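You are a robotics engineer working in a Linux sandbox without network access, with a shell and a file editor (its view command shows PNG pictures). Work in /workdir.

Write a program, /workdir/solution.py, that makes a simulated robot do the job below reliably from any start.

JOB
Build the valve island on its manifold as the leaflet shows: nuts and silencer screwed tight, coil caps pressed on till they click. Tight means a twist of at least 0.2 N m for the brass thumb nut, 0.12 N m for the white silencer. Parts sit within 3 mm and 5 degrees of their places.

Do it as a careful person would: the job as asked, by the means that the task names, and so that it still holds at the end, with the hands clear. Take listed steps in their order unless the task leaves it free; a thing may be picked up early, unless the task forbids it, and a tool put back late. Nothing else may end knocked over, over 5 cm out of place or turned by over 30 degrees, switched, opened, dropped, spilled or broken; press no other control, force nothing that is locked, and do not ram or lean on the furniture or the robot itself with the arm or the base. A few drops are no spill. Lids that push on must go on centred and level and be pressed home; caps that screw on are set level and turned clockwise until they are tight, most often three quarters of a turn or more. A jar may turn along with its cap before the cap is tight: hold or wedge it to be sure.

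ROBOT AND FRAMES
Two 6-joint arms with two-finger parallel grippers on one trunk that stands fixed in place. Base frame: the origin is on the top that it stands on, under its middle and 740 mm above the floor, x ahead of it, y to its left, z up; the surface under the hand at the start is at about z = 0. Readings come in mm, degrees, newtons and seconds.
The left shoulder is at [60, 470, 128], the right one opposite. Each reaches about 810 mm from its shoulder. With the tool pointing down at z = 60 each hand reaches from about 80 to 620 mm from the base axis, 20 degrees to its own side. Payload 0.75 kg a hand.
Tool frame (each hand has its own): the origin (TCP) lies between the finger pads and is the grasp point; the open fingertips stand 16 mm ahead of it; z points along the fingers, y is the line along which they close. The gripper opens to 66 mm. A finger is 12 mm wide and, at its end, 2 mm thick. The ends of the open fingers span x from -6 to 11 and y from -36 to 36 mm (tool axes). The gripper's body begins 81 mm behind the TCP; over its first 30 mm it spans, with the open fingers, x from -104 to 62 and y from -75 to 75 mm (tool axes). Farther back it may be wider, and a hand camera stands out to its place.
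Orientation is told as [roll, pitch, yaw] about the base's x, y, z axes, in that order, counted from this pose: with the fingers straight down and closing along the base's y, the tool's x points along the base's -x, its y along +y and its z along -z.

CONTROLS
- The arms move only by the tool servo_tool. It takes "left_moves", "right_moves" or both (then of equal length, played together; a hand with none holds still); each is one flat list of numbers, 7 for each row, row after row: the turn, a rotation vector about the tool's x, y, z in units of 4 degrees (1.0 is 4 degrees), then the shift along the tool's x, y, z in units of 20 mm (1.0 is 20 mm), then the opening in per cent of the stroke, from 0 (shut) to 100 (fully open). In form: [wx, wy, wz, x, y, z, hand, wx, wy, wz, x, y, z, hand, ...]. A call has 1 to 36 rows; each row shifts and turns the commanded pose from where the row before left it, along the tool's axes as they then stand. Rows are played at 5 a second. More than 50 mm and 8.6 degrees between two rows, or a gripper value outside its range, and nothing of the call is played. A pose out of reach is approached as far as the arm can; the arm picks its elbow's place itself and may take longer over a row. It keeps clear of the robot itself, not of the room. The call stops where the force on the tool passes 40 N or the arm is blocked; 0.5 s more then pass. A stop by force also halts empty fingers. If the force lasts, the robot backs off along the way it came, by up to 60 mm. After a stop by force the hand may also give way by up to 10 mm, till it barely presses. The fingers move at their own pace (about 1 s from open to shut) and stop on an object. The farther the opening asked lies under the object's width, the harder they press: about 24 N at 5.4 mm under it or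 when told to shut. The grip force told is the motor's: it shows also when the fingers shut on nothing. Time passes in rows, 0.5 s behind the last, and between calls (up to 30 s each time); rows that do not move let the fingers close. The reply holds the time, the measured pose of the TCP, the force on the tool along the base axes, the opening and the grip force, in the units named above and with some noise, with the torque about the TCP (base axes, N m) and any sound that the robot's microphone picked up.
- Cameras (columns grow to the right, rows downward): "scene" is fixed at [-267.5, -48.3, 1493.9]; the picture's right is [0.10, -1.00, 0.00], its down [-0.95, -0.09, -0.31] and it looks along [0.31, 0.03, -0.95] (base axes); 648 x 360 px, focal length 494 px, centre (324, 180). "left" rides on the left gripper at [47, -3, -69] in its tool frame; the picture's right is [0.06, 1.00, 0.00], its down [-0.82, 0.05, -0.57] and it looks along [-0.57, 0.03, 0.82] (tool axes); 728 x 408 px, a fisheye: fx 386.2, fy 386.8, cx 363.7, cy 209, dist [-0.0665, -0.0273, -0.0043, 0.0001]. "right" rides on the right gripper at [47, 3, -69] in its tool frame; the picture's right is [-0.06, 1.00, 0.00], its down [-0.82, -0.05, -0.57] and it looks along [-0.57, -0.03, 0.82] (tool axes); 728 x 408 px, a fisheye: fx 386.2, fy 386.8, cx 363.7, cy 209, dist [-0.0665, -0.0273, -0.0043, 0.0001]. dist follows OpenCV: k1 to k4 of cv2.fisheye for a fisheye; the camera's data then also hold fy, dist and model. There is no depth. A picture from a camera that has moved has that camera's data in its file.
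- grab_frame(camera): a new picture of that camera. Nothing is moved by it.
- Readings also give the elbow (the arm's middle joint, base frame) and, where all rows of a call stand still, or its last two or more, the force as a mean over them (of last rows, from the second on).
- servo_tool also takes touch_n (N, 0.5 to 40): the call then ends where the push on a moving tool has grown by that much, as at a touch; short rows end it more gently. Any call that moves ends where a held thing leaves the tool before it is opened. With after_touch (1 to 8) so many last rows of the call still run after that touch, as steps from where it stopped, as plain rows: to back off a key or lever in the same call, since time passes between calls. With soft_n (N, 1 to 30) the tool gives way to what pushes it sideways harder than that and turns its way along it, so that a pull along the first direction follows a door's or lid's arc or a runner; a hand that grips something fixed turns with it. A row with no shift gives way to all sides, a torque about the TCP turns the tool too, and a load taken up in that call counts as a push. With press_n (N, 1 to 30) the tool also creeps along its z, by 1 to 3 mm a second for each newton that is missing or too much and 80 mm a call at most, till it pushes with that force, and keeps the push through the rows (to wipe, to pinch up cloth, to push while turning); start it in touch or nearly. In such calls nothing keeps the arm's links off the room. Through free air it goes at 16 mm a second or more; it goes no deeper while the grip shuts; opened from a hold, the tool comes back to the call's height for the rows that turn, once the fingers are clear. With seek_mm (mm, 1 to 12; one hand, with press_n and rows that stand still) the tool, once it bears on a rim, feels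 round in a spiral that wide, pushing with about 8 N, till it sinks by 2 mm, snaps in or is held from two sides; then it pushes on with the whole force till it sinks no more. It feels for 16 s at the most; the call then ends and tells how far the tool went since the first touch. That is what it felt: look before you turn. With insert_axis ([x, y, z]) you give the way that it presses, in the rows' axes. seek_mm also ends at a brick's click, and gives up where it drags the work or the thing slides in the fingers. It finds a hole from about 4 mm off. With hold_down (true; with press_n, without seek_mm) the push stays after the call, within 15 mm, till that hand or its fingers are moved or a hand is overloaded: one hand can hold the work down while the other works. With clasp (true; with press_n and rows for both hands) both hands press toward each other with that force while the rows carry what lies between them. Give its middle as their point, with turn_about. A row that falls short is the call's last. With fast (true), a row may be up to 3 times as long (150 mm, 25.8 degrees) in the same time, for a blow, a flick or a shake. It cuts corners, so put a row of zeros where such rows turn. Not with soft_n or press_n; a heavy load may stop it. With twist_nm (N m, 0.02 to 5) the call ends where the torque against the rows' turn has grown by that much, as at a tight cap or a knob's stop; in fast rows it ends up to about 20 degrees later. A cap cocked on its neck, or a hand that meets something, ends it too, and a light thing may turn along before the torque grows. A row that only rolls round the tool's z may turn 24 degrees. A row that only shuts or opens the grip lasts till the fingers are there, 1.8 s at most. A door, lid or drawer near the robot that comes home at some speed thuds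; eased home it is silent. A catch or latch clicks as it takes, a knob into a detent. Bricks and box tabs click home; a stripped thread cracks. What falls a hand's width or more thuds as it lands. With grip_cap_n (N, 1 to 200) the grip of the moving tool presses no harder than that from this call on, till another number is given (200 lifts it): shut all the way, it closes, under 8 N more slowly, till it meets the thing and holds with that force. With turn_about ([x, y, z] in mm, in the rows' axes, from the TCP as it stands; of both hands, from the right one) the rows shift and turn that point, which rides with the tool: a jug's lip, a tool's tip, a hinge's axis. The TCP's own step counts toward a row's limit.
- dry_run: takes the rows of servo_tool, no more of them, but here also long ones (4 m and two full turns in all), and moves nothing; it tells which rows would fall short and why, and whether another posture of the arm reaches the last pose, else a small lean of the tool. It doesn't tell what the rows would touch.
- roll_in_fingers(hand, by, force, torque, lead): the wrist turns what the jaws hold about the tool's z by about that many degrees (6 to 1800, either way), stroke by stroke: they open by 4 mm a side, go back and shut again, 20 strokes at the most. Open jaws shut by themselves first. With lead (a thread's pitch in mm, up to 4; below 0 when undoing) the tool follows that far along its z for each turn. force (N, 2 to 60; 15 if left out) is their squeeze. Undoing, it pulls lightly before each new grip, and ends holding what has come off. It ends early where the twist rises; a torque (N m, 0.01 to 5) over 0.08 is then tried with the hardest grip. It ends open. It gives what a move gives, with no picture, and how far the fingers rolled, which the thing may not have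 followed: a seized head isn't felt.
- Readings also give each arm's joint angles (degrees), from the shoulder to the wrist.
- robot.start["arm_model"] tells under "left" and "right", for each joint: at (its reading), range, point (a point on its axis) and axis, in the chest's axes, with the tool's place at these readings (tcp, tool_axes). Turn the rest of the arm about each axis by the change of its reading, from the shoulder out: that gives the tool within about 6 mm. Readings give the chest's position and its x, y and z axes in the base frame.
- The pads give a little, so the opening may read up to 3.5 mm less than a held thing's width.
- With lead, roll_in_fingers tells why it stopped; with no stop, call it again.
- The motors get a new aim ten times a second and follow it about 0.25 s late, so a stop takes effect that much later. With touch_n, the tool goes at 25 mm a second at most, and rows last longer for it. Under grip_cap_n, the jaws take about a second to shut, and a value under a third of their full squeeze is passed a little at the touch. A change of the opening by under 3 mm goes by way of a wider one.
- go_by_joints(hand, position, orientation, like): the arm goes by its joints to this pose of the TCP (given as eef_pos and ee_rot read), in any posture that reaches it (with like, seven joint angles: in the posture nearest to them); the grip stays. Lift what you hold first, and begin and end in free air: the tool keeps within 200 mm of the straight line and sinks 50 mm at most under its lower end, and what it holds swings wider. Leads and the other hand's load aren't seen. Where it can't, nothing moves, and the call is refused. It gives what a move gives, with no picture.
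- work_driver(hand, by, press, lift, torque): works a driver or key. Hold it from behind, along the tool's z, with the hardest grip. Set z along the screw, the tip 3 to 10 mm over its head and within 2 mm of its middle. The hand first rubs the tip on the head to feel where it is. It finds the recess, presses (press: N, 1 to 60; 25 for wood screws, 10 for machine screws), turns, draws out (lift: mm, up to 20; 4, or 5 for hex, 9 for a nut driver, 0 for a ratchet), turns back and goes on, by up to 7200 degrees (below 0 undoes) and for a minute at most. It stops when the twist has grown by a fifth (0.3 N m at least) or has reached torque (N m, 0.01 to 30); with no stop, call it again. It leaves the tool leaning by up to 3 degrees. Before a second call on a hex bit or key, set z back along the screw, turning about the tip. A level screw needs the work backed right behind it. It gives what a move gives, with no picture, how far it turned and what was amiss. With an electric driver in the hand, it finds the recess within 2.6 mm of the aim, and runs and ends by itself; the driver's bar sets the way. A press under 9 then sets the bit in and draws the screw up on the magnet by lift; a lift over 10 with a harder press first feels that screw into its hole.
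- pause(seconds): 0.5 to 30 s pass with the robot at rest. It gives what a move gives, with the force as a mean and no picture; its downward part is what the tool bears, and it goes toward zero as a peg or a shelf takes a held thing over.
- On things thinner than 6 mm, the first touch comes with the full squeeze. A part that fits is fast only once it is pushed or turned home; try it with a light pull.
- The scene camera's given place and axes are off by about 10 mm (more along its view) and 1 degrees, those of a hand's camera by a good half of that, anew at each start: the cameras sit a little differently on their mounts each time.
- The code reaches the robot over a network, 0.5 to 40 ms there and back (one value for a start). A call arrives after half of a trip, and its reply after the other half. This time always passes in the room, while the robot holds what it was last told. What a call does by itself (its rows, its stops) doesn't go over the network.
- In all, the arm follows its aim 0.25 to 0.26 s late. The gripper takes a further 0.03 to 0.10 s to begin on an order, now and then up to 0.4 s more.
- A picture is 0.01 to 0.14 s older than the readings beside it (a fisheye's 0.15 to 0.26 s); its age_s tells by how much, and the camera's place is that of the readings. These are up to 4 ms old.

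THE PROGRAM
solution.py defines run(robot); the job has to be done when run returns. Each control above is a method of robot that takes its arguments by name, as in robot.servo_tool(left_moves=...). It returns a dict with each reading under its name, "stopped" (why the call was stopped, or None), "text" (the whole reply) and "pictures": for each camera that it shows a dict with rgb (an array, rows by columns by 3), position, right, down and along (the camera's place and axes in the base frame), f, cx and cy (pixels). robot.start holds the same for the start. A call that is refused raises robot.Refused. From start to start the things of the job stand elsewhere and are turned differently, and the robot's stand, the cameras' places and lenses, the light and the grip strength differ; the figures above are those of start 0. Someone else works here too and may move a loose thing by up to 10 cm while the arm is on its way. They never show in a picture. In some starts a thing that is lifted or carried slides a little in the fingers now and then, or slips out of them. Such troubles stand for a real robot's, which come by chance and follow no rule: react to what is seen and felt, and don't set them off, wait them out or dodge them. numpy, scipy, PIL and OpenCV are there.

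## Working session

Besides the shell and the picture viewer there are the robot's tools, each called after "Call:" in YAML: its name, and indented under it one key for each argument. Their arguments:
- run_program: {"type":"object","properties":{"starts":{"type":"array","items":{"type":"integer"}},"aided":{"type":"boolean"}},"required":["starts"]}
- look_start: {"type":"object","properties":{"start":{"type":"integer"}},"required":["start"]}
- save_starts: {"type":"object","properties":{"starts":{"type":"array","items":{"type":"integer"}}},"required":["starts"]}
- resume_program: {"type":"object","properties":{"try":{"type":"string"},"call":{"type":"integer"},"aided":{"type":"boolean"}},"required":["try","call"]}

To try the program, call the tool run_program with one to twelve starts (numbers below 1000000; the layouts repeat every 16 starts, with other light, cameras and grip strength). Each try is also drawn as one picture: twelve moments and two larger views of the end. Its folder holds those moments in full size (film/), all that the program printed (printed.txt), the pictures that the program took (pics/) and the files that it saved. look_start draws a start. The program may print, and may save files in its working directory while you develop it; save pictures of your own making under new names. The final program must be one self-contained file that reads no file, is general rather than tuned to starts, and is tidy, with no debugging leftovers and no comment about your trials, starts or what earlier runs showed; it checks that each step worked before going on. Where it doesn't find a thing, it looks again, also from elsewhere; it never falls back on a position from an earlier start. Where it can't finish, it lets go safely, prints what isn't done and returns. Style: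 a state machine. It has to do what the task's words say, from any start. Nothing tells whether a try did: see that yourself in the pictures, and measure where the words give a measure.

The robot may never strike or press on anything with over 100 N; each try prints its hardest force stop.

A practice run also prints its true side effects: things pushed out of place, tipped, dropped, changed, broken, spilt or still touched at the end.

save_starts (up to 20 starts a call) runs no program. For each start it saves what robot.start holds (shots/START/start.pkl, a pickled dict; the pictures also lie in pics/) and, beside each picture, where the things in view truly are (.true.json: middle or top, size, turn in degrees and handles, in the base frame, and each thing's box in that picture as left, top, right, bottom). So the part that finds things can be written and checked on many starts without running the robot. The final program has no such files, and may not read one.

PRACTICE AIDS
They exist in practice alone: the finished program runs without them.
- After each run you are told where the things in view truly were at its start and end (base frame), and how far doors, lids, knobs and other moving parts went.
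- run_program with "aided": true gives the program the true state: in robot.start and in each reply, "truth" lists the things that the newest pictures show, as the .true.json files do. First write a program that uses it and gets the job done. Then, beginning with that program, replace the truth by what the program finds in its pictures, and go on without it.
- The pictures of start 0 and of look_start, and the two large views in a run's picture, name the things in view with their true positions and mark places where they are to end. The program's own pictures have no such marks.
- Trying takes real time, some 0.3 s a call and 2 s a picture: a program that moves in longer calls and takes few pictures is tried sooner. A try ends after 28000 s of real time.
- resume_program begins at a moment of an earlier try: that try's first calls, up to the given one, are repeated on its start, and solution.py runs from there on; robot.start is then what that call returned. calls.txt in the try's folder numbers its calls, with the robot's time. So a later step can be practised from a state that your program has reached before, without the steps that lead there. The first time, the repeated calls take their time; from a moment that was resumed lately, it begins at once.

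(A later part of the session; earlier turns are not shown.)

View /workdir/v/a.png

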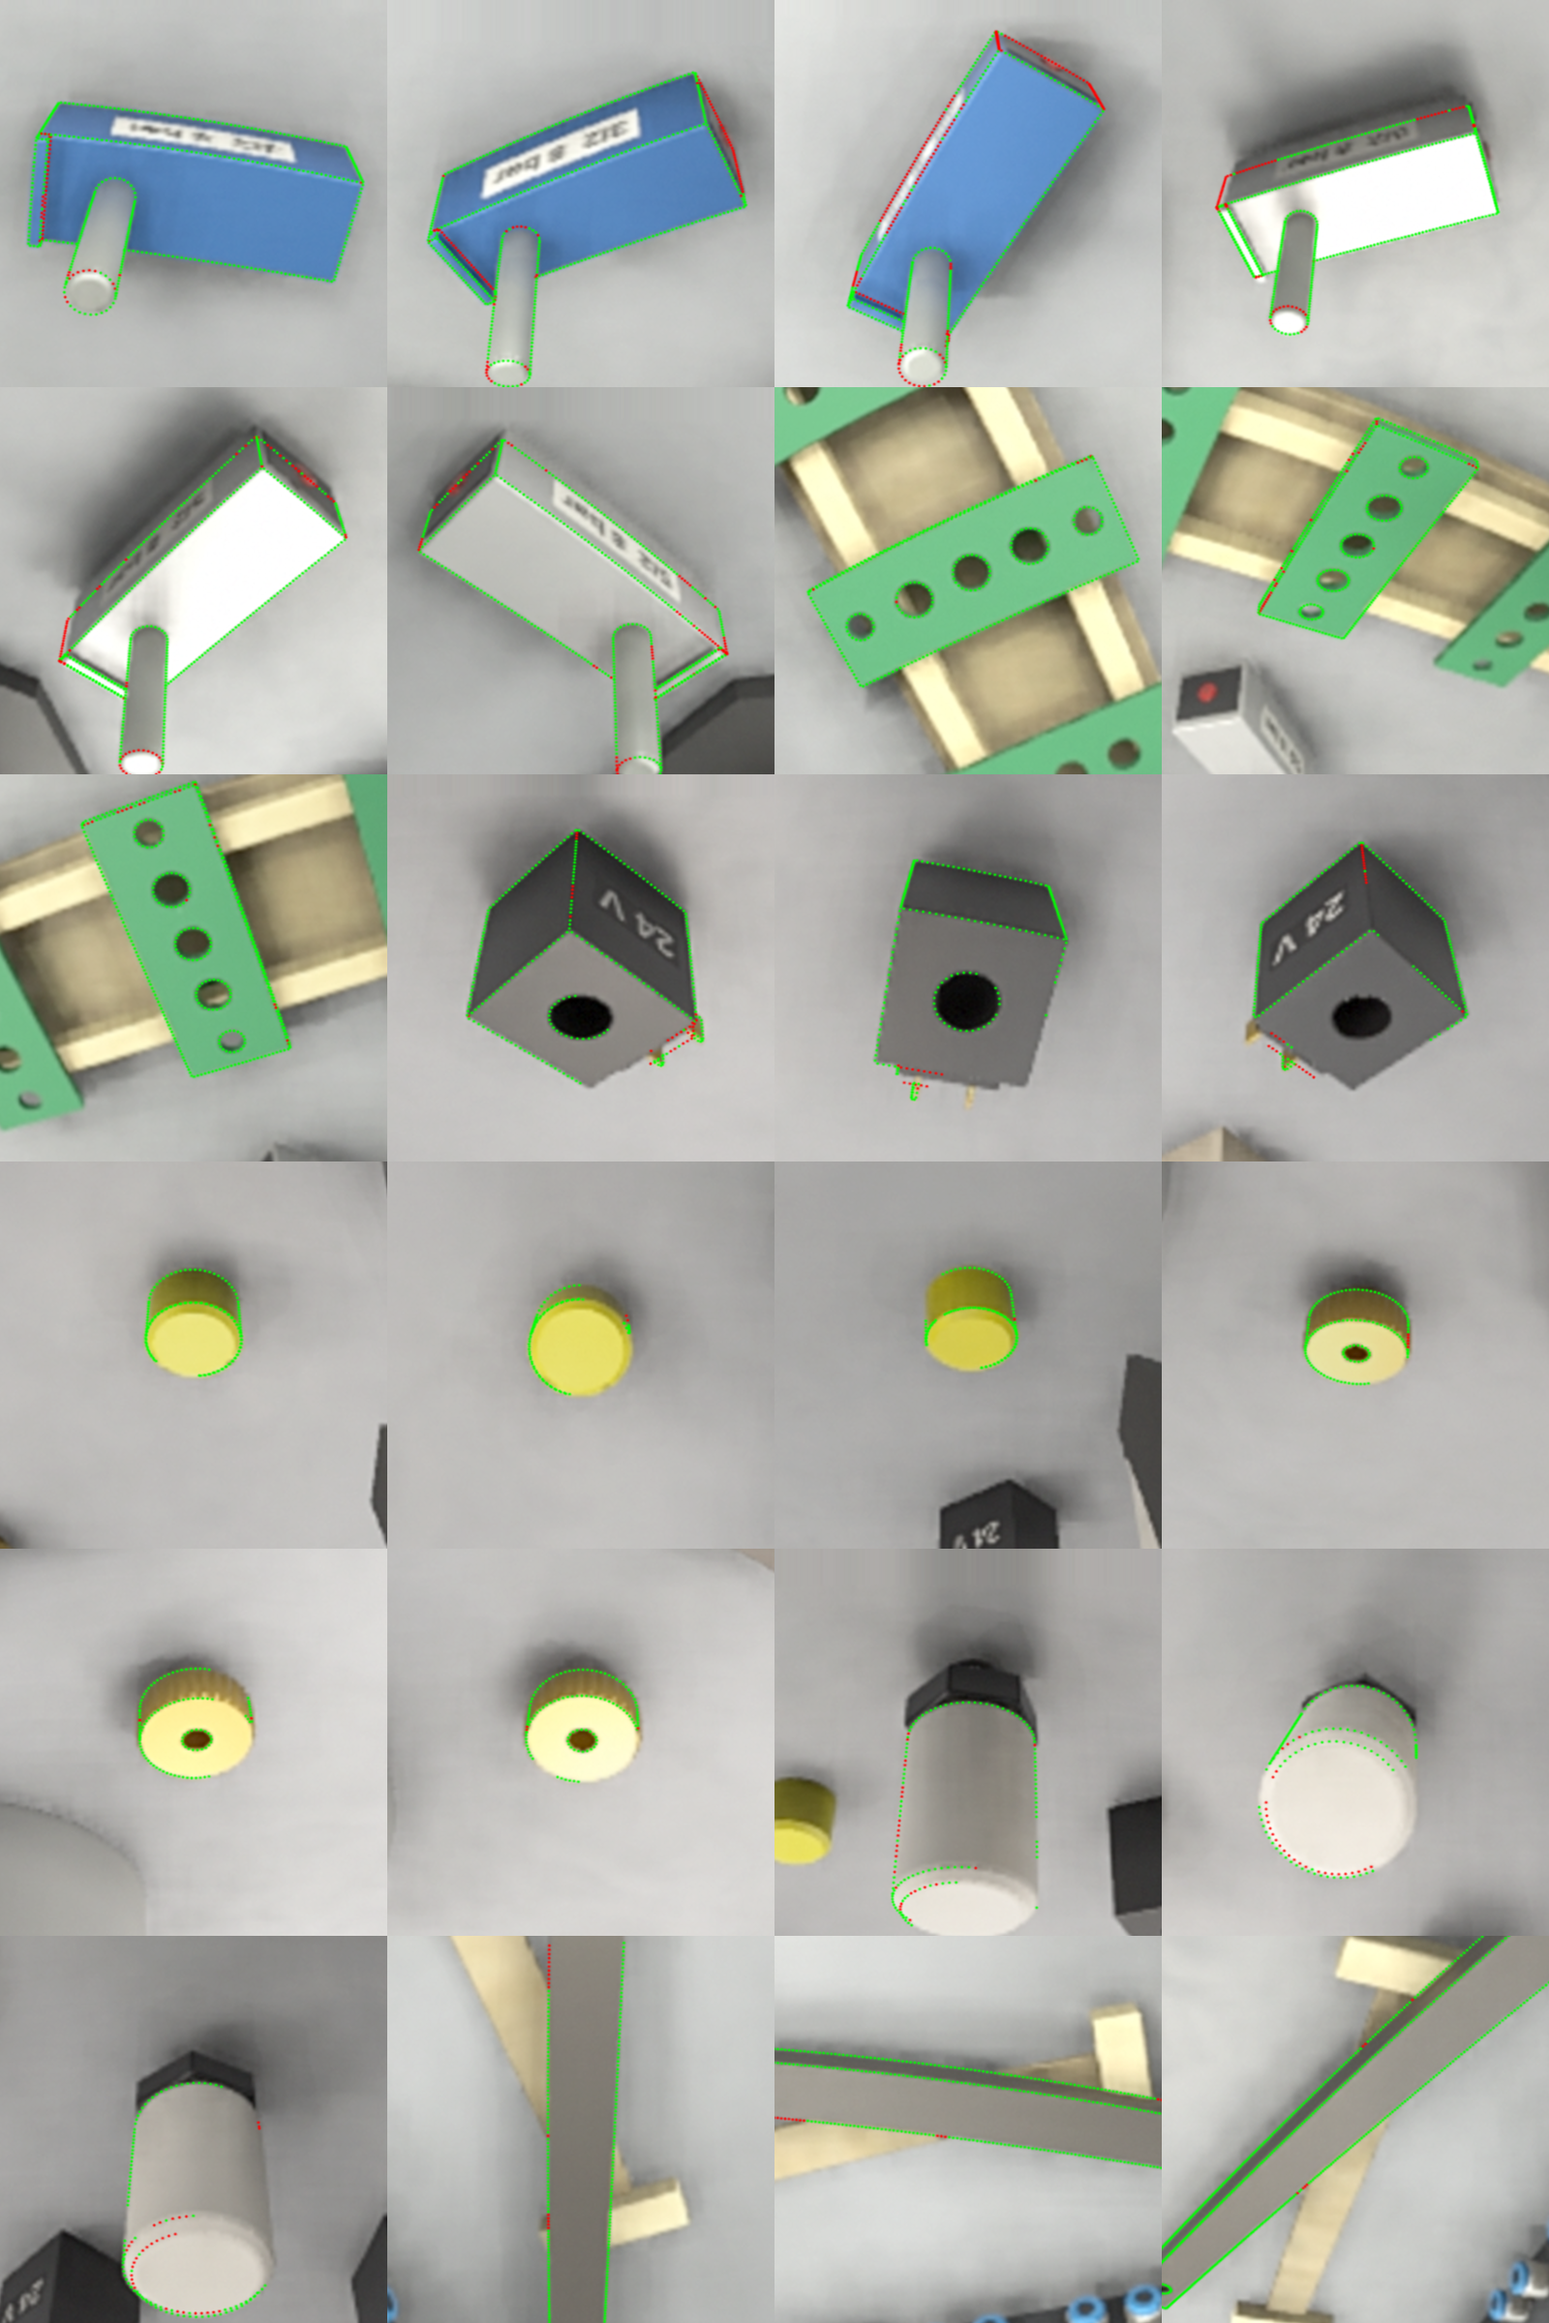

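```bash
cd /workdir; ls; wc -l *.py
```

```text
__pycache__
an1.py
an10.py
an2.py
an3.py
an4.py
an5.py
an6.py
an7.py
an8.py
an9.py
cam0.py
fit0.py
lib0.py
pics
runs
shots
solution.py
start0
up.py
v
   11 an1.py
   49 an10.py
   22 an2.py
   13 an3.py
   22 an4.py
    5 an5.py
   22 an6.py
   25 an7.py
   43 an8.py
   12 an9.py
   31 cam0.py
  140 fit0.py
   48 lib0.py
   48 solution.py
    6 up.py
  497 total
```

```bash
cd /workdir; cat lib0.py; cat cam0.py; cat solution.py
```

```text
import numpy as np, time, pickle
from scipy.spatial.transform import Rotation as Rot
R0=np.diag([-1.,1,-1])
SH={'left':np.array([60,470,128.]),'right':np.array([60,-470,128.])}
L1=305.86; B1=np.radians(11.227); L2=300.; L3=199.7
def rx(a): c,s=np.cos(a),np.sin(a); return np.array([[1,0,0],[0,c,-s],[0,s,c]])
def ry(a): c,s=np.cos(a),np.sin(a); return np.array([[c,0,s],[0,1,0],[-s,0,c]])
def rz(a): c,s=np.cos(a),np.sin(a); return np.array([[c,-s,0],[s,c,0],[0,0,1]])
RT=np.array([[0,0,1.],[0,1,0],[-1,0,0]])
def fk(h,q):
    A=rz(q[0]); E=SH[h]+A@ry(q[1]+B1)@[0,0,L1]; F=A@ry(q[1]+q[2]-np.pi/2); W=E+F[:,0]*L2
    R=F@rx(q[3])@ry(q[4])@rx(q[5])@RT
    T=np.eye(4);T[:3,:3]=R;T[:3,3]=W+R[:,2]*L3;return T
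def ik(h,T):
    W=T[:3,3]-T[:3,2]*L3-SH[h]; q1=np.arctan2(W[1],W[0]); r=np.hypot(W[0],W[1]); D=np.hypot(r,W[2])
    if D>L1+L2: return None
    a=np.arccos((L1**2+D*D-L2**2)/(2*L1*D)); b=np.arccos((L1**2+L2**2-D*D)/(2*L1*L2))
    q2=np.arctan2(r,W[2])-a-B1; q3=np.pi-b+B1
    M=(rz(q1)@ry(q2+q3-np.pi/2)).T@T[:3,:3]@RT.T
    return np.array([q1,q2,q3,np.arctan2(M[1,0],-M[2,0]),np.arccos(M[0,0]),np.arctan2(M[0,1],M[0,2])])
def pose(r,h):
    T=np.eye(4); T[:3,3]=r[h+'_eef_pos']; T[:3,:3]=Rot.from_euler('xyz',r[h+'_ee_rot'],degrees=True).as_matrix()@R0; return T
def mk(p,rpy):
    T=np.eye(4); T[:3,3]=p; T[:3,:3]=Rot.from_euler('xyz',rpy,degrees=True).as_matrix()@R0; return T
def rpy(T): return Rot.from_matrix(T[:3,:3]@R0).as_euler('xyz',degrees=True)
def rows(A,B,g,mm=40,deg=8):
    rv=Rot.from_matrix(A[:3,:3].T@B[:3,:3]).as_rotvec(); d=B[:3,3]-A[:3,3]
    n=int(max(1,np.ceil(np.linalg.norm(d)/mm),np.ceil(np.degrees(np.linalg.norm(rv))/deg)))
    out=[];R=A[:3,:3]
    for i in range(n):
        out+=list(np.degrees(rv)/n/4)+list(R.T@d/n/20)+[g]
        R=R@Rot.from_rotvec(rv/n).as_matrix()
    return [float(x) for x in out]
class Rig:
    def __init__(s,robot):
        s.robot=robot; s.r=robot.start; s.cmd={h:pose(s.r,h) for h in SH}; s.g={'left':100,'right':100}; s.log=[]
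    def rec(s,r,tag,h):
        s.r=r; s.log.append(dict(tag=tag,h=h,cmd={k:v.copy() for k,v in s.cmd.items()},r={k:v for k,v in r.items() if k!='pictures'})); return r
    def jump(s,h,T):
        s.cmd[h]=T.copy(); return s.rec(s.robot.go_by_joints(hand=h,position=[float(x) for x in T[:3,3]],orientation=[float(x) for x in rpy(T)]),'jump',h)
    def go(s,tag='',kw={},**T):
        R={h:rows(s.cmd[h],T[h],s.g[h]) for h in T}; n=max(map(len,R.values()))
        for h in R:
            R[h]+=[0,0,0,0,0,0,s.g[h]]*((n-len(R[h]))//7); s.cmd[h]=T[h].copy()
        return s.rec(s.robot.servo_tool(**{h+'_moves':R[h] for h in R},**kw),tag,list(T))
    def pic(s,h,tag=''):
        r=s.robot.grab_frame(camera=h); p=r['pictures'][h]; s.log.append(dict(tag='pic',note=tag,h=h,pic=p,cmd={k:v.copy() for k,v in s.cmd.items()},r={k:v for k,v in s.r.items() if k!='pictures'},keys={k:v for k,v in r.items() if k!='pictures'})); return p
    def save(s): pickle.dump(s.log,open('log.pkl','wb'))
from lib0 import *
import cv2
np.set_printoptions(precision=2,suppress=True,linewidth=200)
def camT(p):
    T=np.eye(4); T[:3,:3]=Rot.from_matrix(np.c_[p['right'],p['down'],p['along']]).as_matrix(); T[:3,3]=p['position']; return T
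def inv(T):
    I=np.eye(4); I[:3,:3]=T[:3,:3].T; I[:3,3]=-T[:3,:3].T@T[:3,3]; return I
def ap(T,P): return np.asarray(P,float)@T[:3,:3].T+T[:3,3]
def se3(x):
    T=np.eye(4); T[:3,:3]=Rot.from_rotvec(x[:3]).as_matrix(); T[:3,3]=x[3:6]; return T
def vec(T): return np.r_[Rot.from_matrix(T[:3,:3]).as_rotvec(),T[:3,3]]
def dvec(T): return np.r_[np.degrees(Rot.from_matrix(T[:3,:3]).as_rotvec()),T[:3,3]]
def proj(p,X):
    X=np.asarray(X,float); r=np.hypot(X[...,0],X[...,1])+1e-12; t=np.arctan2(r,X[...,2]); k=p['dist']; t2=t*t
    d=t*(1+t2*(k[0]+t2*(k[1]+t2*(k[2]+t2*k[3]))))/r
    return np.stack([p['f']*X[...,0]*d+p['cx'],p['fy']*X[...,1]*d+p['cy']],-1)
def rays(p,uv):
    uv=np.asarray(uv,float); x=(uv[...,0]-p['cx'])/p['f']; y=(uv[...,1]-p['cy'])/p['fy']; d=np.hypot(x,y)+1e-12; k=p['dist']
    t=np.linspace(0,1.3,600); t2=t*t; t=np.interp(d,t*(1+t2*(k[0]+t2*(k[1]+t2*(k[2]+t2*k[3])))),t)
    return np.stack([x/d*np.sin(t),y/d*np.sin(t),np.cos(t)],-1)
def ortho(p,C,c,z,w,h,s):
    """top view, +x up, +y left; C camera pose"""
    v,u=np.mgrid[:h,:w]; P=np.stack([c[0]-(v-h/2)/s,c[1]-(u-w/2)/s,np.full(u.shape,z)],-1)
    uv=proj(p,ap(inv(C),P)).astype(np.float32); return cv2.remap(p['rgb'],uv[...,0],uv[...,1],cv2.INTER_CUBIC)
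def save(n,im): cv2.imwrite(f'/workdir/v/{n}.png',cv2.cvtColor(im,cv2.COLOR_RGB2BGR))
def grid(ims,n):
    ims=list(ims)
    while len(ims)%n: ims.append(np.zeros_like(ims[0]))
    return np.vstack([np.hstack(ims[i:i+n]) for i in range(0,len(ims),n)])
def pics(run,note=None,h=None):
    return [e for e in pickle.load(open(f'/workdir/runs/{run}/log.pkl','rb')) if e['tag']=='pic' and (note is None or e['note']==note) and (h is None or e['h']==h)]
import sys; sys.path.insert(0,'/workdir')
from lib0 import *
CAM=np.array([47,0,-69.]); 
def view(h,tgt,yaw,pitch,roll,dist,off=-12):
    T=mk([0,0,0],[roll,pitch,yaw]); a=np.radians(34.7+off); d=np.array([-np.sin(a),0,np.cos(a)])
    T[:3,3]=np.array(tgt)-T[:3,:3]@(CAM+d*dist); return T
def travel(g,h,T):
    """joint-space path as rows"""
    a,b=ik(h,g.cmd[h]),ik(h,T); n=max(1,int(np.ceil(np.abs(b-a).max()/np.radians(3))))
    P=[fk(h,a+(b-a)*i/n) for i in range(1,n+1)]; R=[]; last=g.cmd[h]; prev=last
    for t in P+[None]:
        if t is None or len(rows(last,t,100,45,8.3))>7:
            R+=rows(last,prev,g.g[h],45,8.3); last=prev
        prev=t
    R+=[0,0,0,0,0,0,g.g[h]]; g.cmd[h]=T.copy()
    for i in range(0,len(R),252): g.rec(g.robot.servo_tool(**{h+'_moves':R[i:i+252]}),'travel',h)
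def run(robot):
    t0=time.time()
    g=Rig(robot); rng=np.random.default_rng(1)
    P=sorted([t['centre'] for t in robot.start['truth'] if 'plate' in t['name']],key=lambda c:c[1])
    M=np.array([round(P[2][0]/10)*10-60,round((P[2][1]-283)/50)*50-55,31.])
    g.log.append(dict(tag='M',M=M,truth=robot.start['truth']))
    park={'left':mk([300,400,300],[0,0,0]),'right':mk([300,-400,300],[0,0,0])}
    for h in SH: g.jump(h,park[h])
    for h,sg in (('left',1),('right',-1)):
        for x,y,z,pitch,yaw in [(300,300,300,15,120),(300,300,300,15,60),(340,380,300,15,-30),(300,420,300,30,-90),(220,140,340,30,-90),(240,110,290,10,30)]:
            travel(g,h,mk([x,sg*y,z],[0,pitch,-sg*yaw])); g.pic(h,'survey')
        for dy,yaw,pitch,dist in [(30,70,0,230),(50,0,5,200),(60,-60,10,220)]:
            for k in range(20):
                T=view(h,M+[0,sg*(dy+5*k),0],-sg*yaw,pitch,0,dist); q=ik(h,T)
                if q is not None and q[2]>.45: break
            travel(g,h,T); g.pic(h,'manifold')
        travel(g,h,mk([250,sg*250,200],[0,25,0])); g.pic(h,'fingers')
        g.g[h]=35; g.go('grip',**{h:g.cmd[h]}); g.pic(h,'fingers'); g.g[h]=100; g.go('grip',**{h:g.cmd[h]})
        if abs(robot.start['left_eef_pos'][0]-311.4)+abs(robot.start['right_eef_pos'][0]-258.8)<2:
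            items={'left':[('blue',(174,288,30)),('silver',(227,413,30)),('plate',(330,227,16)),('bar',(140,-10,10))],'right':[('coil',(291,-343,15)),('cap',(204,-302,7)),('silencer',(265,-272,25)),('nut',(52,-92,6)),('bar',(140,-10,10))]}[h]
            for name,c in items:
                n=0
                for yaw in range(-160,260,45):
                    for k in range(30):
                        T=view(h,c,-sg*yaw+rng.uniform(-10,10),rng.uniform(-35,-15) if (yaw//45)%2 else rng.uniform(-10,10),0,(165 if name in('blue','silver') else 200 if name=='bar' else 145)+k*2,rng.uniform(-18,-5)); q=ik(h,T)
                        if q is not None and .45<q[2]<2.6 and abs(q[5])<2.9 and q[4]<2.1 and q[1]>-.9 and T[2,3]>(105 if h=='left' else 85) and 90<T[0,3]<335 and np.hypot(T[0,3]-60,T[1,3]-sg*470)>190:
                            if n==0: U=T.copy(); U[2,3]+=30; travel(g,h,U if ik(h,U) is not None else T)
                            travel(g,h,T); g.pic(h,name); n+=1; break
                U=g.cmd[h].copy(); U[2,3]+=30
                if ik(h,U) is not None: travel(g,h,U)
        travel(g,h,park[h])
    g.save(); print('end',time.time()-t0)
```

```bash
cd /workdir; cat fit0.py; cat an8.py; cat an9.py
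```

```text
from cam0 import *
from scipy.optimize import least_squares
from scipy import sparse
POL={'any':np.zeros(3),'dark':np.ones(3)/3**.5,'light':-np.ones(3)/3**.5,'green':np.array([1.,-1,0])*1.0,'yellow':np.array([-.5,-.5,1])*1.0,'blue':np.array([1.,0,-1]),'brass':np.array([-1.,0,1])}
# primitives: ('box',lo,hi,pol) ('cyl',x,y,z0,z1,r,pol) ('ring',c,n,r,pol) ('line',a,b,out,pol)
def samples(prims,eye,step=2.0,counts=None):
    """returns P,T,O(outward),pol,ok,id ; the number of samples per primitive is fixed by counts"""
    out=[];cn=[];it=iter(counts) if counts else None
    def N(l,m=2):
        n=next(it) if it else max(m,int(round(l/step))); cn.append(n); return n
    def add(P,T,O,pol,ok,i):
        n=len(P); out.append((P,np.broadcast_to(T,(n,3)),np.broadcast_to(O,(n,3)),np.broadcast_to(pol,(n,3)),np.broadcast_to(ok,(n,)),np.full(n,i)))
    for i,p in enumerate(prims):
        pol=POL[p[-1]] if p[-1] else None
        if pol is None: continue
        if p[0]=='box':
            B=np.array([p[1],p[2]],float)
            for a in range(3):
                b,c=(a+1)%3,(a+2)%3
                for sb in (0,1):
                    for sc in (0,1):
                        fb=(eye[b]-B[sb,b])*(2*sb-1)>0; fc=(eye[c]-B[sc,c])*(2*sc-1)>0
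                        n=N(B[1,a]-B[0,a]); P=np.zeros((n,3)); P[:,a]=B[0,a]+(np.arange(n)+.5)/n*(B[1,a]-B[0,a]); P[:,b]=B[sb,b];P[:,c]=B[sc,c]
                        O=np.zeros(3);O[b]=2*sb-1;O[c]=2*sc-1
                        add(P,np.eye(3)[a],O,pol*(fb!=fc),fb or fc,i)
        elif p[0]=='cyl':
            _,x,y,z0,z1,r,_=p; d=np.hypot(eye[0]-x,eye[1]-y); az=np.arctan2(eye[1]-y,eye[0]-x); w=np.arccos(min(1,r/d))
            n=N(2*np.pi*r,10); a=(np.arange(n)+.5)/n*2*np.pi; U=np.c_[np.cos(a),np.sin(a),0*a]; side=np.cos(a-az)*d>r
            for z,s in ((z0,-1),(z1,1)):
                cap=(eye[2]-z)*s>0
                add(U*r+[x,y,z],np.c_[-U[:,1],U[:,0],0*a],U+[0,0,s],pol*(side!=cap)[:,None],side|cap,i)
            for s in (-1,1):
                n=N(z1-z0); u=np.array([np.cos(az+s*w),np.sin(az+s*w),0]); P=np.zeros((n,3))+u*r+[x,y,0]; P[:,2]=z0+(np.arange(n)+.5)/n*(z1-z0)
                add(P,[0,0,1.],u,pol,d>r*1.2,i)
        elif p[0]=='ring':
            _,c,nn,r,_=p; nn=np.array(nn,float); e1=np.roll(nn,1); e2=np.cross(nn,e1)
            n=N(2*np.pi*r,10); a=(np.arange(n)+.5)/n*2*np.pi; U=np.outer(np.cos(a),e1)+np.outer(np.sin(a),e2)
            add(U*r+c,np.cross(nn,U),U,pol,(eye-c)@nn>0,i)
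        elif p[0]=='line':
            _,a,b,o,_=p; a=np.array(a,float);b=np.array(b,float); l=np.linalg.norm(b-a); n=N(l)
            add(a+np.outer((np.arange(n)+.5)/n,b-a),(b-a)/l,np.array(o,float),pol,True,i)
    return [np.concatenate(x) for x in zip(*out)],cn
def hidden(prims,eye,P,eps=0.25):
    D=P-eye; D=np.where(np.abs(D)<1e-9,1e-9,D); hid=np.zeros(len(P),bool)
    for p in prims:
        if p[0]=='box':
            a=(np.array(p[1])+eps-eye)/D; b=(np.array(p[2])-eps-eye)/D
            t0=np.minimum(a,b).max(1); t1=np.maximum(a,b).min(1)
        elif p[0]=='cyl':
            _,x,y,z0,z1,r,_=p; o=eye[:2]-[x,y]; A=(D[:,:2]**2).sum(1); B=D[:,:2]@o; q=B*B-A*(o@o-(r-eps)**2); s=np.sqrt(np.maximum(q,0))
            a=(z0+eps-eye[2])/D[:,2]; b=(z1-eps-eye[2])/D[:,2]
            t0=np.maximum((-B-s)/A,np.minimum(a,b)); t1=np.minimum((-B+s)/A,np.maximum(a,b))
        else: continue
        hid|=(t1>t0)&(t0<1)&(t1>0)
    return hid
def prep(p,s=0.8):
    if 'f32' not in p: p['f32']=cv2.GaussianBlur(p['rgb'].astype(np.float32),(0,0),s)
    return p['f32']
def inview(p,uv,m=4): return (uv[:,0]>m)&(uv[:,0]<727-m)&(uv[:,1]>m)&(uv[:,1]<407-m)&(np.hypot(uv[:,0]-p['cx'],uv[:,1]-p['cy'])<352)
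def edges(p,T,prims,step=2.0,mask=None):
    eye=inv(T)[:3,3]; (P,Tn,O,pol,ok,ids),cn=samples(prims,eye,step)
    X=ap(T,P); uv=proj(p,X); ok=ok&inview(p,uv)&(X[:,2]>5)
    k=np.flatnonzero(ok); k=k[~hidden(prims,eye,P[k])]
    if mask is not None: k=k[mask[uv[k,1].round().astype(int),uv[k,0].round().astype(int)]==0]
    t=proj(p,ap(T,P[k]+Tn[k]*.1))-uv[k]; t/=np.linalg.norm(t,axis=1)[:,None]+1e-12; n=np.c_[t[:,1],-t[:,0]]
    o=proj(p,ap(T,P[k]+O[k]*.1))-uv[k]; n*=np.where((n*o).sum(1)<0,-1,1)[:,None]
    return dict(k=k,cn=cn,P=P[k],uv=uv[k],n=n,pol=pol[k],id=ids[k])
def match(p,e,R,sat=8.):
    s=np.arange(-R-1.5,R+1.6,.5); g=(e['uv'][:,None]+e['n'][:,None]*s[None,:,None]).astype(np.float32)
    I=cv2.remap(prep(p),g[...,0],g[...,1],cv2.INTER_CUBIC,borderMode=cv2.BORDER_REPLICATE); G=I[:,2:]-I[:,:-2]; s=s[1:-1]
    a=np.where(e['pol'].any(1)[:,None],(G*e['pol'][:,None]).sum(2),np.linalg.norm(G,axis=2))
    c=a[:,1:-1]; pk=(c>a[:,:-2])&(c>=a[:,2:])&(c>1.5)
    sc=np.where(pk,c/(c+sat)*np.exp(-(s[1:-1]/R)**2),0); j=sc.argmax(1); i=np.arange(len(j))
    l,m,r=a[i,j],a[i,j+1],a[i,j+2]; d=s[j+1]+.25*(l-r)/np.minimum(l-2*m+r,-1e-6)
    ok=sc[i,j]>0; return np.where(ok,d,0),np.where(ok,m/(np.abs(m)+sat),0)
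def jac(p,T,e,c):
    X=ap(T,e['P']); g=np.stack([((proj(p,X+.01*a)-e['uv'])*e['n']).sum(1)/.01 for a in np.eye(3)],1)@T[:3,:3]
    return np.c_[np.cross(e['P']-c,g),g]
def fit(p,T,prims,Rs=(12,8,5,3,2,2),step=2.0,mask=None,sig=(3,20),c=np.zeros(3)):
    T0=T.copy(); W=np.diag([1/np.radians(sig[0])**2]*3+[1/sig[1]**2]*3); Cc=se3(np.r_[0,0,0,c])
    for R in Rs:
        e=edges(p,T,prims,step,mask); d,w=match(p,e,R); J=jac(p,T,e,c); x0=vec(inv(Cc)@inv(T0)@T@Cc); x=np.zeros(6)
        for s in (R/2,R/3,R/4,R/5):
            s=max(s,.4); r=d-J@x; ww=w/(1+(r/s)**2)**2/s**2/4; H=J.T@(J*ww[:,None])+W; x=np.linalg.solve(H,J.T@(ww*d)-W@x0)
        T=T@Cc@se3(x)@inv(Cc)
    r=d-J@x; e.update(d=d,w=w,r=r,q=((np.abs(r)<1)*w).mean(),sd=np.sqrt(np.diag(np.linalg.inv(H))))
    return T,e
def search(p,T,prims,ang=5,astep=.5,step=4.,mask=None,yaws=(0,),blur=2.):
    im=cv2.GaussianBlur(p['rgb'].astype(np.float32),(0,0),blur); gx=cv2.Sobel(im,-1,1,0)/8; gy=cv2.Sobel(im,-1,0,1)/8
    a=np.radians(np.arange(-ang,ang+.01,astep)); Rs=Rot.from_rotvec([[i,j,0] for i in a for j in a]).as_matrix(); best=(-1,None)
    for y in yaws:
        Ty=T@se3([0,0,np.radians(y),0,0,0]); e=edges(p,Ty,prims,step,mask); uv=proj(p,np.einsum('kij,nj->kni',Rs,ap(Ty,e['P']))).astype(np.float32)
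        G=cv2.remap(gx,uv[...,0],uv[...,1],1)*e['n'][:,:1]+cv2.remap(gy,uv[...,0],uv[...,1],1)*e['n'][:,1:]
        v=np.where(e['pol'].any(1),(G*e['pol']).sum(2),np.linalg.norm(G,axis=2)*.5); v=(v/(np.abs(v)+2)).mean(1); k=v.argmax()
        if v[k]>best[0]: M=np.eye(4);M[:3,:3]=Rs[k]; best=(v[k],M@Ty)
    return best
def draw(p,es,s=2,box=None,gamma=.7):
    im=cv2.resize((255*(p['rgb']/255.)**gamma).astype(np.uint8),None,fx=s,fy=s,interpolation=cv2.INTER_CUBIC)
    for e in es:
        good=(np.abs(e['r'])<1)&(e['w']>0) if 'r' in e else np.ones(len(e['uv']),bool)
        for u,g in zip(e['uv'],good): cv2.circle(im,tuple(np.round(((u+.5)*s-.5)*16).astype(int).tolist()),12,(0,255,0) if g else (255,0,0),-1,cv2.LINE_AA,4)
    if box is not None: im=im[box[1]*s:box[3]*s,box[0]*s:box[2]*s]
    return im
def fmask(E):
    """pixels that are dark in all pictures: the fingers"""
    m=np.max([e['pic']['rgb'].max(2) for e in E],0); return cv2.dilate(cv2.morphologyEx((m<105).astype(np.uint8),cv2.MORPH_OPEN,np.ones((3,3))),np.ones((9,9)))
def manifold(g):
    pr=[('box',(g['x0'],g['y0'],-g['h']),(g['x1'],g['y1'],0),'dark')]
    for y in (-75,-25,25,75):
        for x in (-1,0,1): pr.append(('ring',np.array([x*g['px'],y,0]),(0,0,1),g['pr'],'dark'))
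        for x in (-1,1): pr.append(('cyl',x*g['dx'],y,0,g['dh'],g['dr'],None))
    for s in (-1,1):
        pr.append(('cyl',g['sx'],s*g['sy'],0,g['sh'],g['sr'],'any')); pr.append(('cyl',g['sx'],s*g['sy'],g['sh'],g['th'],g['tr'],'any'))
    pr.append(('ring',np.array([g['hx'],g['hy'],0]),(0,0,1),g['hr'],'dark'))
    return pr
G0=dict(x0=-48,x1=42,y0=-150,y1=150,h=28,px=14,pr=3.2,dx=28,dh=8,dr=2.5,sx=-20,sy=126,sh=30,sr=7,th=58,tr=3,hx=25,hy=-126,hr=6.5)
def refine(build,g,free,views,Rs=(8,6,4,3,2,2),step=2.,verbose=True,sig=(5,30),c=np.zeros(3)):
    """views: dicts with p,T,mask ; optimises geometry g[free] and every T"""
    g=dict(g); m=len(free); W=np.diag([1/np.radians(sig[0])**2]*3+[1/sig[1]**2]*3)
    for R in Rs:
        D=[]
        for v in views:
            p,T=v['p'],v['T']; b=(lambda g:build(g,v)) if build.__code__.co_argcount==2 else build
            e=edges(p,T,b(g),step,v.get('mask')); d,w=match(p,e,R); J=jac(p,T,e,np.zeros(3)); eye=inv(T)[:3,3]; K=[]
            for k in free:
                P=samples(b({**g,k:g[k]+.01}),eye,step,e['cn'])[0][0][e['k']]; K.append(((proj(p,ap(T,P))-e['uv'])*e['n']).sum(1)/.01)
            D.append([e,d,w,J,np.array(K).T.reshape(len(d),m),np.zeros(6)])
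        y=np.zeros(m)
        for s in (R/2,R/3,R/4,R/5):
            s=max(s,.4); A=np.eye(m)*.02; bb=np.zeros(m); S=[]
            for e,d,w,J,K,x in D:
                r=d-J@x-K@y; ww=w/(1+(r/s)**2)**2/s**2/4; Hi=np.linalg.inv(J.T@(J*ww[:,None])+W); B=J.T@(K*ww[:,None]); a=J.T@(ww*d)
                A+=K.T@(K*ww[:,None])-B.T@Hi@B; bb+=K.T@(ww*d)-B.T@Hi@a; S.append((Hi,B,a))
            y=np.linalg.solve(A,bb)
            for dd,(Hi,B,a) in zip(D,S): dd[5]=Hi@(a-B@y); dd[0]['H']=np.linalg.inv(Hi)
        for k,dy in zip(free,y): g[k]+=dy
        for v,(e,d,w,J,K,x) in zip(views,D):
            v['T']=v['T']@se3(x); r=d-J@x-K@y; e.update(r=r,w=w,q=((np.abs(r)<1)*w).mean()); v['e']=e
    if verbose: print({k:(round(float(g[k]),2),round(float(s),2)) for k,s in zip(free,np.sqrt(np.diag(np.linalg.inv(A))))},np.mean([v['e']['q'] for v in views]))
    return g
from fit0 import *
def fing(g,w):
    pr=[]
    for s in (-1,1):
        y=s*(w/2+g['y0'])
        pr+=[('line',(9,y,g['za']),(-1.,y,g['zb']),(0,0,1),'dark'),
             ('line',(g['xb'],y,14),(g['xc'],y+s*g['yc'],-25),(-1,0,0),'dark'),
             ('line',(g['xe'],y+s*g['t0'],14),(g['xd'],y+s*g['t1'],-12),(1,s,0),'dark')]
    return pr
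g=dict(y0=0,xa=10,xb=-2,za=16,zb=16,xc=-11,yc=0,xe=10.5,t0=2.5,xd=15,t1=12)
S=[]
for run in ['005_start0','005_start7','005_start13']+[f'006_start{i}' for i in (1,2,3,4,5,6,8,9,10,11)]:
    for h in SH:
        E=[e for e in pics(run,'fingers',h) if e['r'][h+'_width']>15]; X0=inv(pose(E[0]['r'],h))@camT(E[0]['pic'])
        S.append(dict(run=run,h=h,X0=X0,T=inv(X0),E=[(e['pic'],e['r'][h+'_width']) for e in E]))
def tsearch(s):
    D=np.mgrid[-12:13:1,-12:13:1,-22:23:2].reshape(3,-1).T; tot=0
    for p,w in s['E'][:2]:
        im=cv2.GaussianBlur(p['rgb'].astype(np.float32).mean(2),(0,0),2.5); gx=cv2.Sobel(im,-1,1,0)/8; gy=cv2.Sobel(im,-1,0,1)/8
        e=edges(p,s['T'],fing(g,w),3); uv=proj(p,ap(s['T'],e['P'][None]+D[:,None])).astype(np.float32)
        v=cv2.remap(gx,uv[...,0],uv[...,1],1)*e['n'][:,0]+cv2.remap(gy,uv[...,0],uv[...,1],1)*e['n'][:,1]; tot=tot+(v/(abs(v)+3)).mean(1)
    s['T']=s['T']@se3(np.r_[0,0,0,D[tot.argmax()]])
free=['y0','xb','za','zb','xc','yc','xe','t0','xd','t1']
for rep in range(2):
  for s in S: s['T']=inv(s['X0']); tsearch(s)
  for R in (10,8,6,4,3,2,2,2,2):
    m=len(free); n=len(S); A=np.zeros((m+6*n,)*2); b=np.zeros(m+6*n)
    for i,s in enumerate(S):
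        s['es']=[]; idx=np.r_[:m,m+6*i:m+6*i+6]
        for p,w in s['E']:
            gg=lambda g:fing(g,w)
            e=edges(p,s['T'],gg(g),1); d,wt=match(p,e,R); J=jac(p,s['T'],e,np.zeros(3)); eye=inv(s['T'])[:3,3]
            K=np.array([((proj(p,ap(s['T'],samples(gg({**g,k:g[k]+.01}),eye,1,e['cn'])[0][0][e['k']]))-e['uv'])*e['n']).sum(1)/.01 for k in free]).T
            J=np.c_[K,J]; ww=wt/(1+(d/(R/2))**2)**2; A[np.ix_(idx,idx)]+=J.T@(J*ww[:,None]); b[idx]+=J.T@(ww*d); e.update(r=d,w=wt); s['es'].append(e)
        x0=vec(s['X0']@s['T']); W=np.diag([1/np.radians(.6)**2]*3+[1/6**2]*3); A[m+6*i:m+6*i+6,m+6*i:m+6*i+6]+=W; b[m+6*i:m+6*i+6]-=W@x0
    x=np.linalg.solve(A+np.diag([.05]*m+[0]*6*n),b)
    for k,d in zip(free,x): g[k]+=d
    for i,s in enumerate(S): s['T']=s['T']@se3(x[m+6*i:m+6*i+6])
  print({k:round(float(v),2) for k,v in g.items()})
for s in S[:9]: print(s['run'],s['h'],dvec(inv(s['X0'])@inv(s['T'])),np.median(np.abs(np.concatenate([e['r'] for e in s['es']]))).round(2))
save('a',grid([draw(s['E'][j][0],[s['es'][j]],2,(130,110,600,300)) for s in (S[0],S[1],S[4]) for j in (0,3)],2))

pickle.dump((g,[(s['run'],s['h'],s['X0'],s['T']) for s in S]),open('v/fing.pkl','wb'))
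print(np.mean([dvec(inv(s['X0'])@inv(s['T'])) for s in S],0),np.std([dvec(inv(s['X0'])@inv(s['T'])) for s in S],0))from fit0 import *
V=pickle.load(open('v/V3.pkl','rb')); CAL={}
for h in SH:
    W=[v for v in V if v['run']=='005_start0' and v['h']==h]; X0=se3(np.mean([vec(inv(pose(v['r'],h))@camT(v['p'])) for v in W],0))
    def cam(x,q,h=h,X0=X0): return se3(np.r_[0,0,0,x[:3]])@fk(h,q+x[3:9]/57.3)@X0@se3(np.r_[x[9:12]/57.3,x[12:15]])
    def err(x):
        out=[]
        for v in W:
            Ts=v['T'].copy(); Ts[:3,3]*=.96; D=inv(cam(x,ik(h,pose(v['r'],h))))@se3([0,0,0,270,-55,31])@inv(Ts); out.append(dvec(D)*[4,4,4,.7,.7,.7])
        return np.r_[np.ravel(out),x*([.05]*3+[1,3,3,.2,.2,.2,2,2,2,.2,.2,.1])]
    x=least_squares(err,np.zeros(15),loss='soft_l1').x; CAL[h]=(x,X0); print(h,x)
pickle.dump(CAL,open('v/cal0.pkl','wb'))
```

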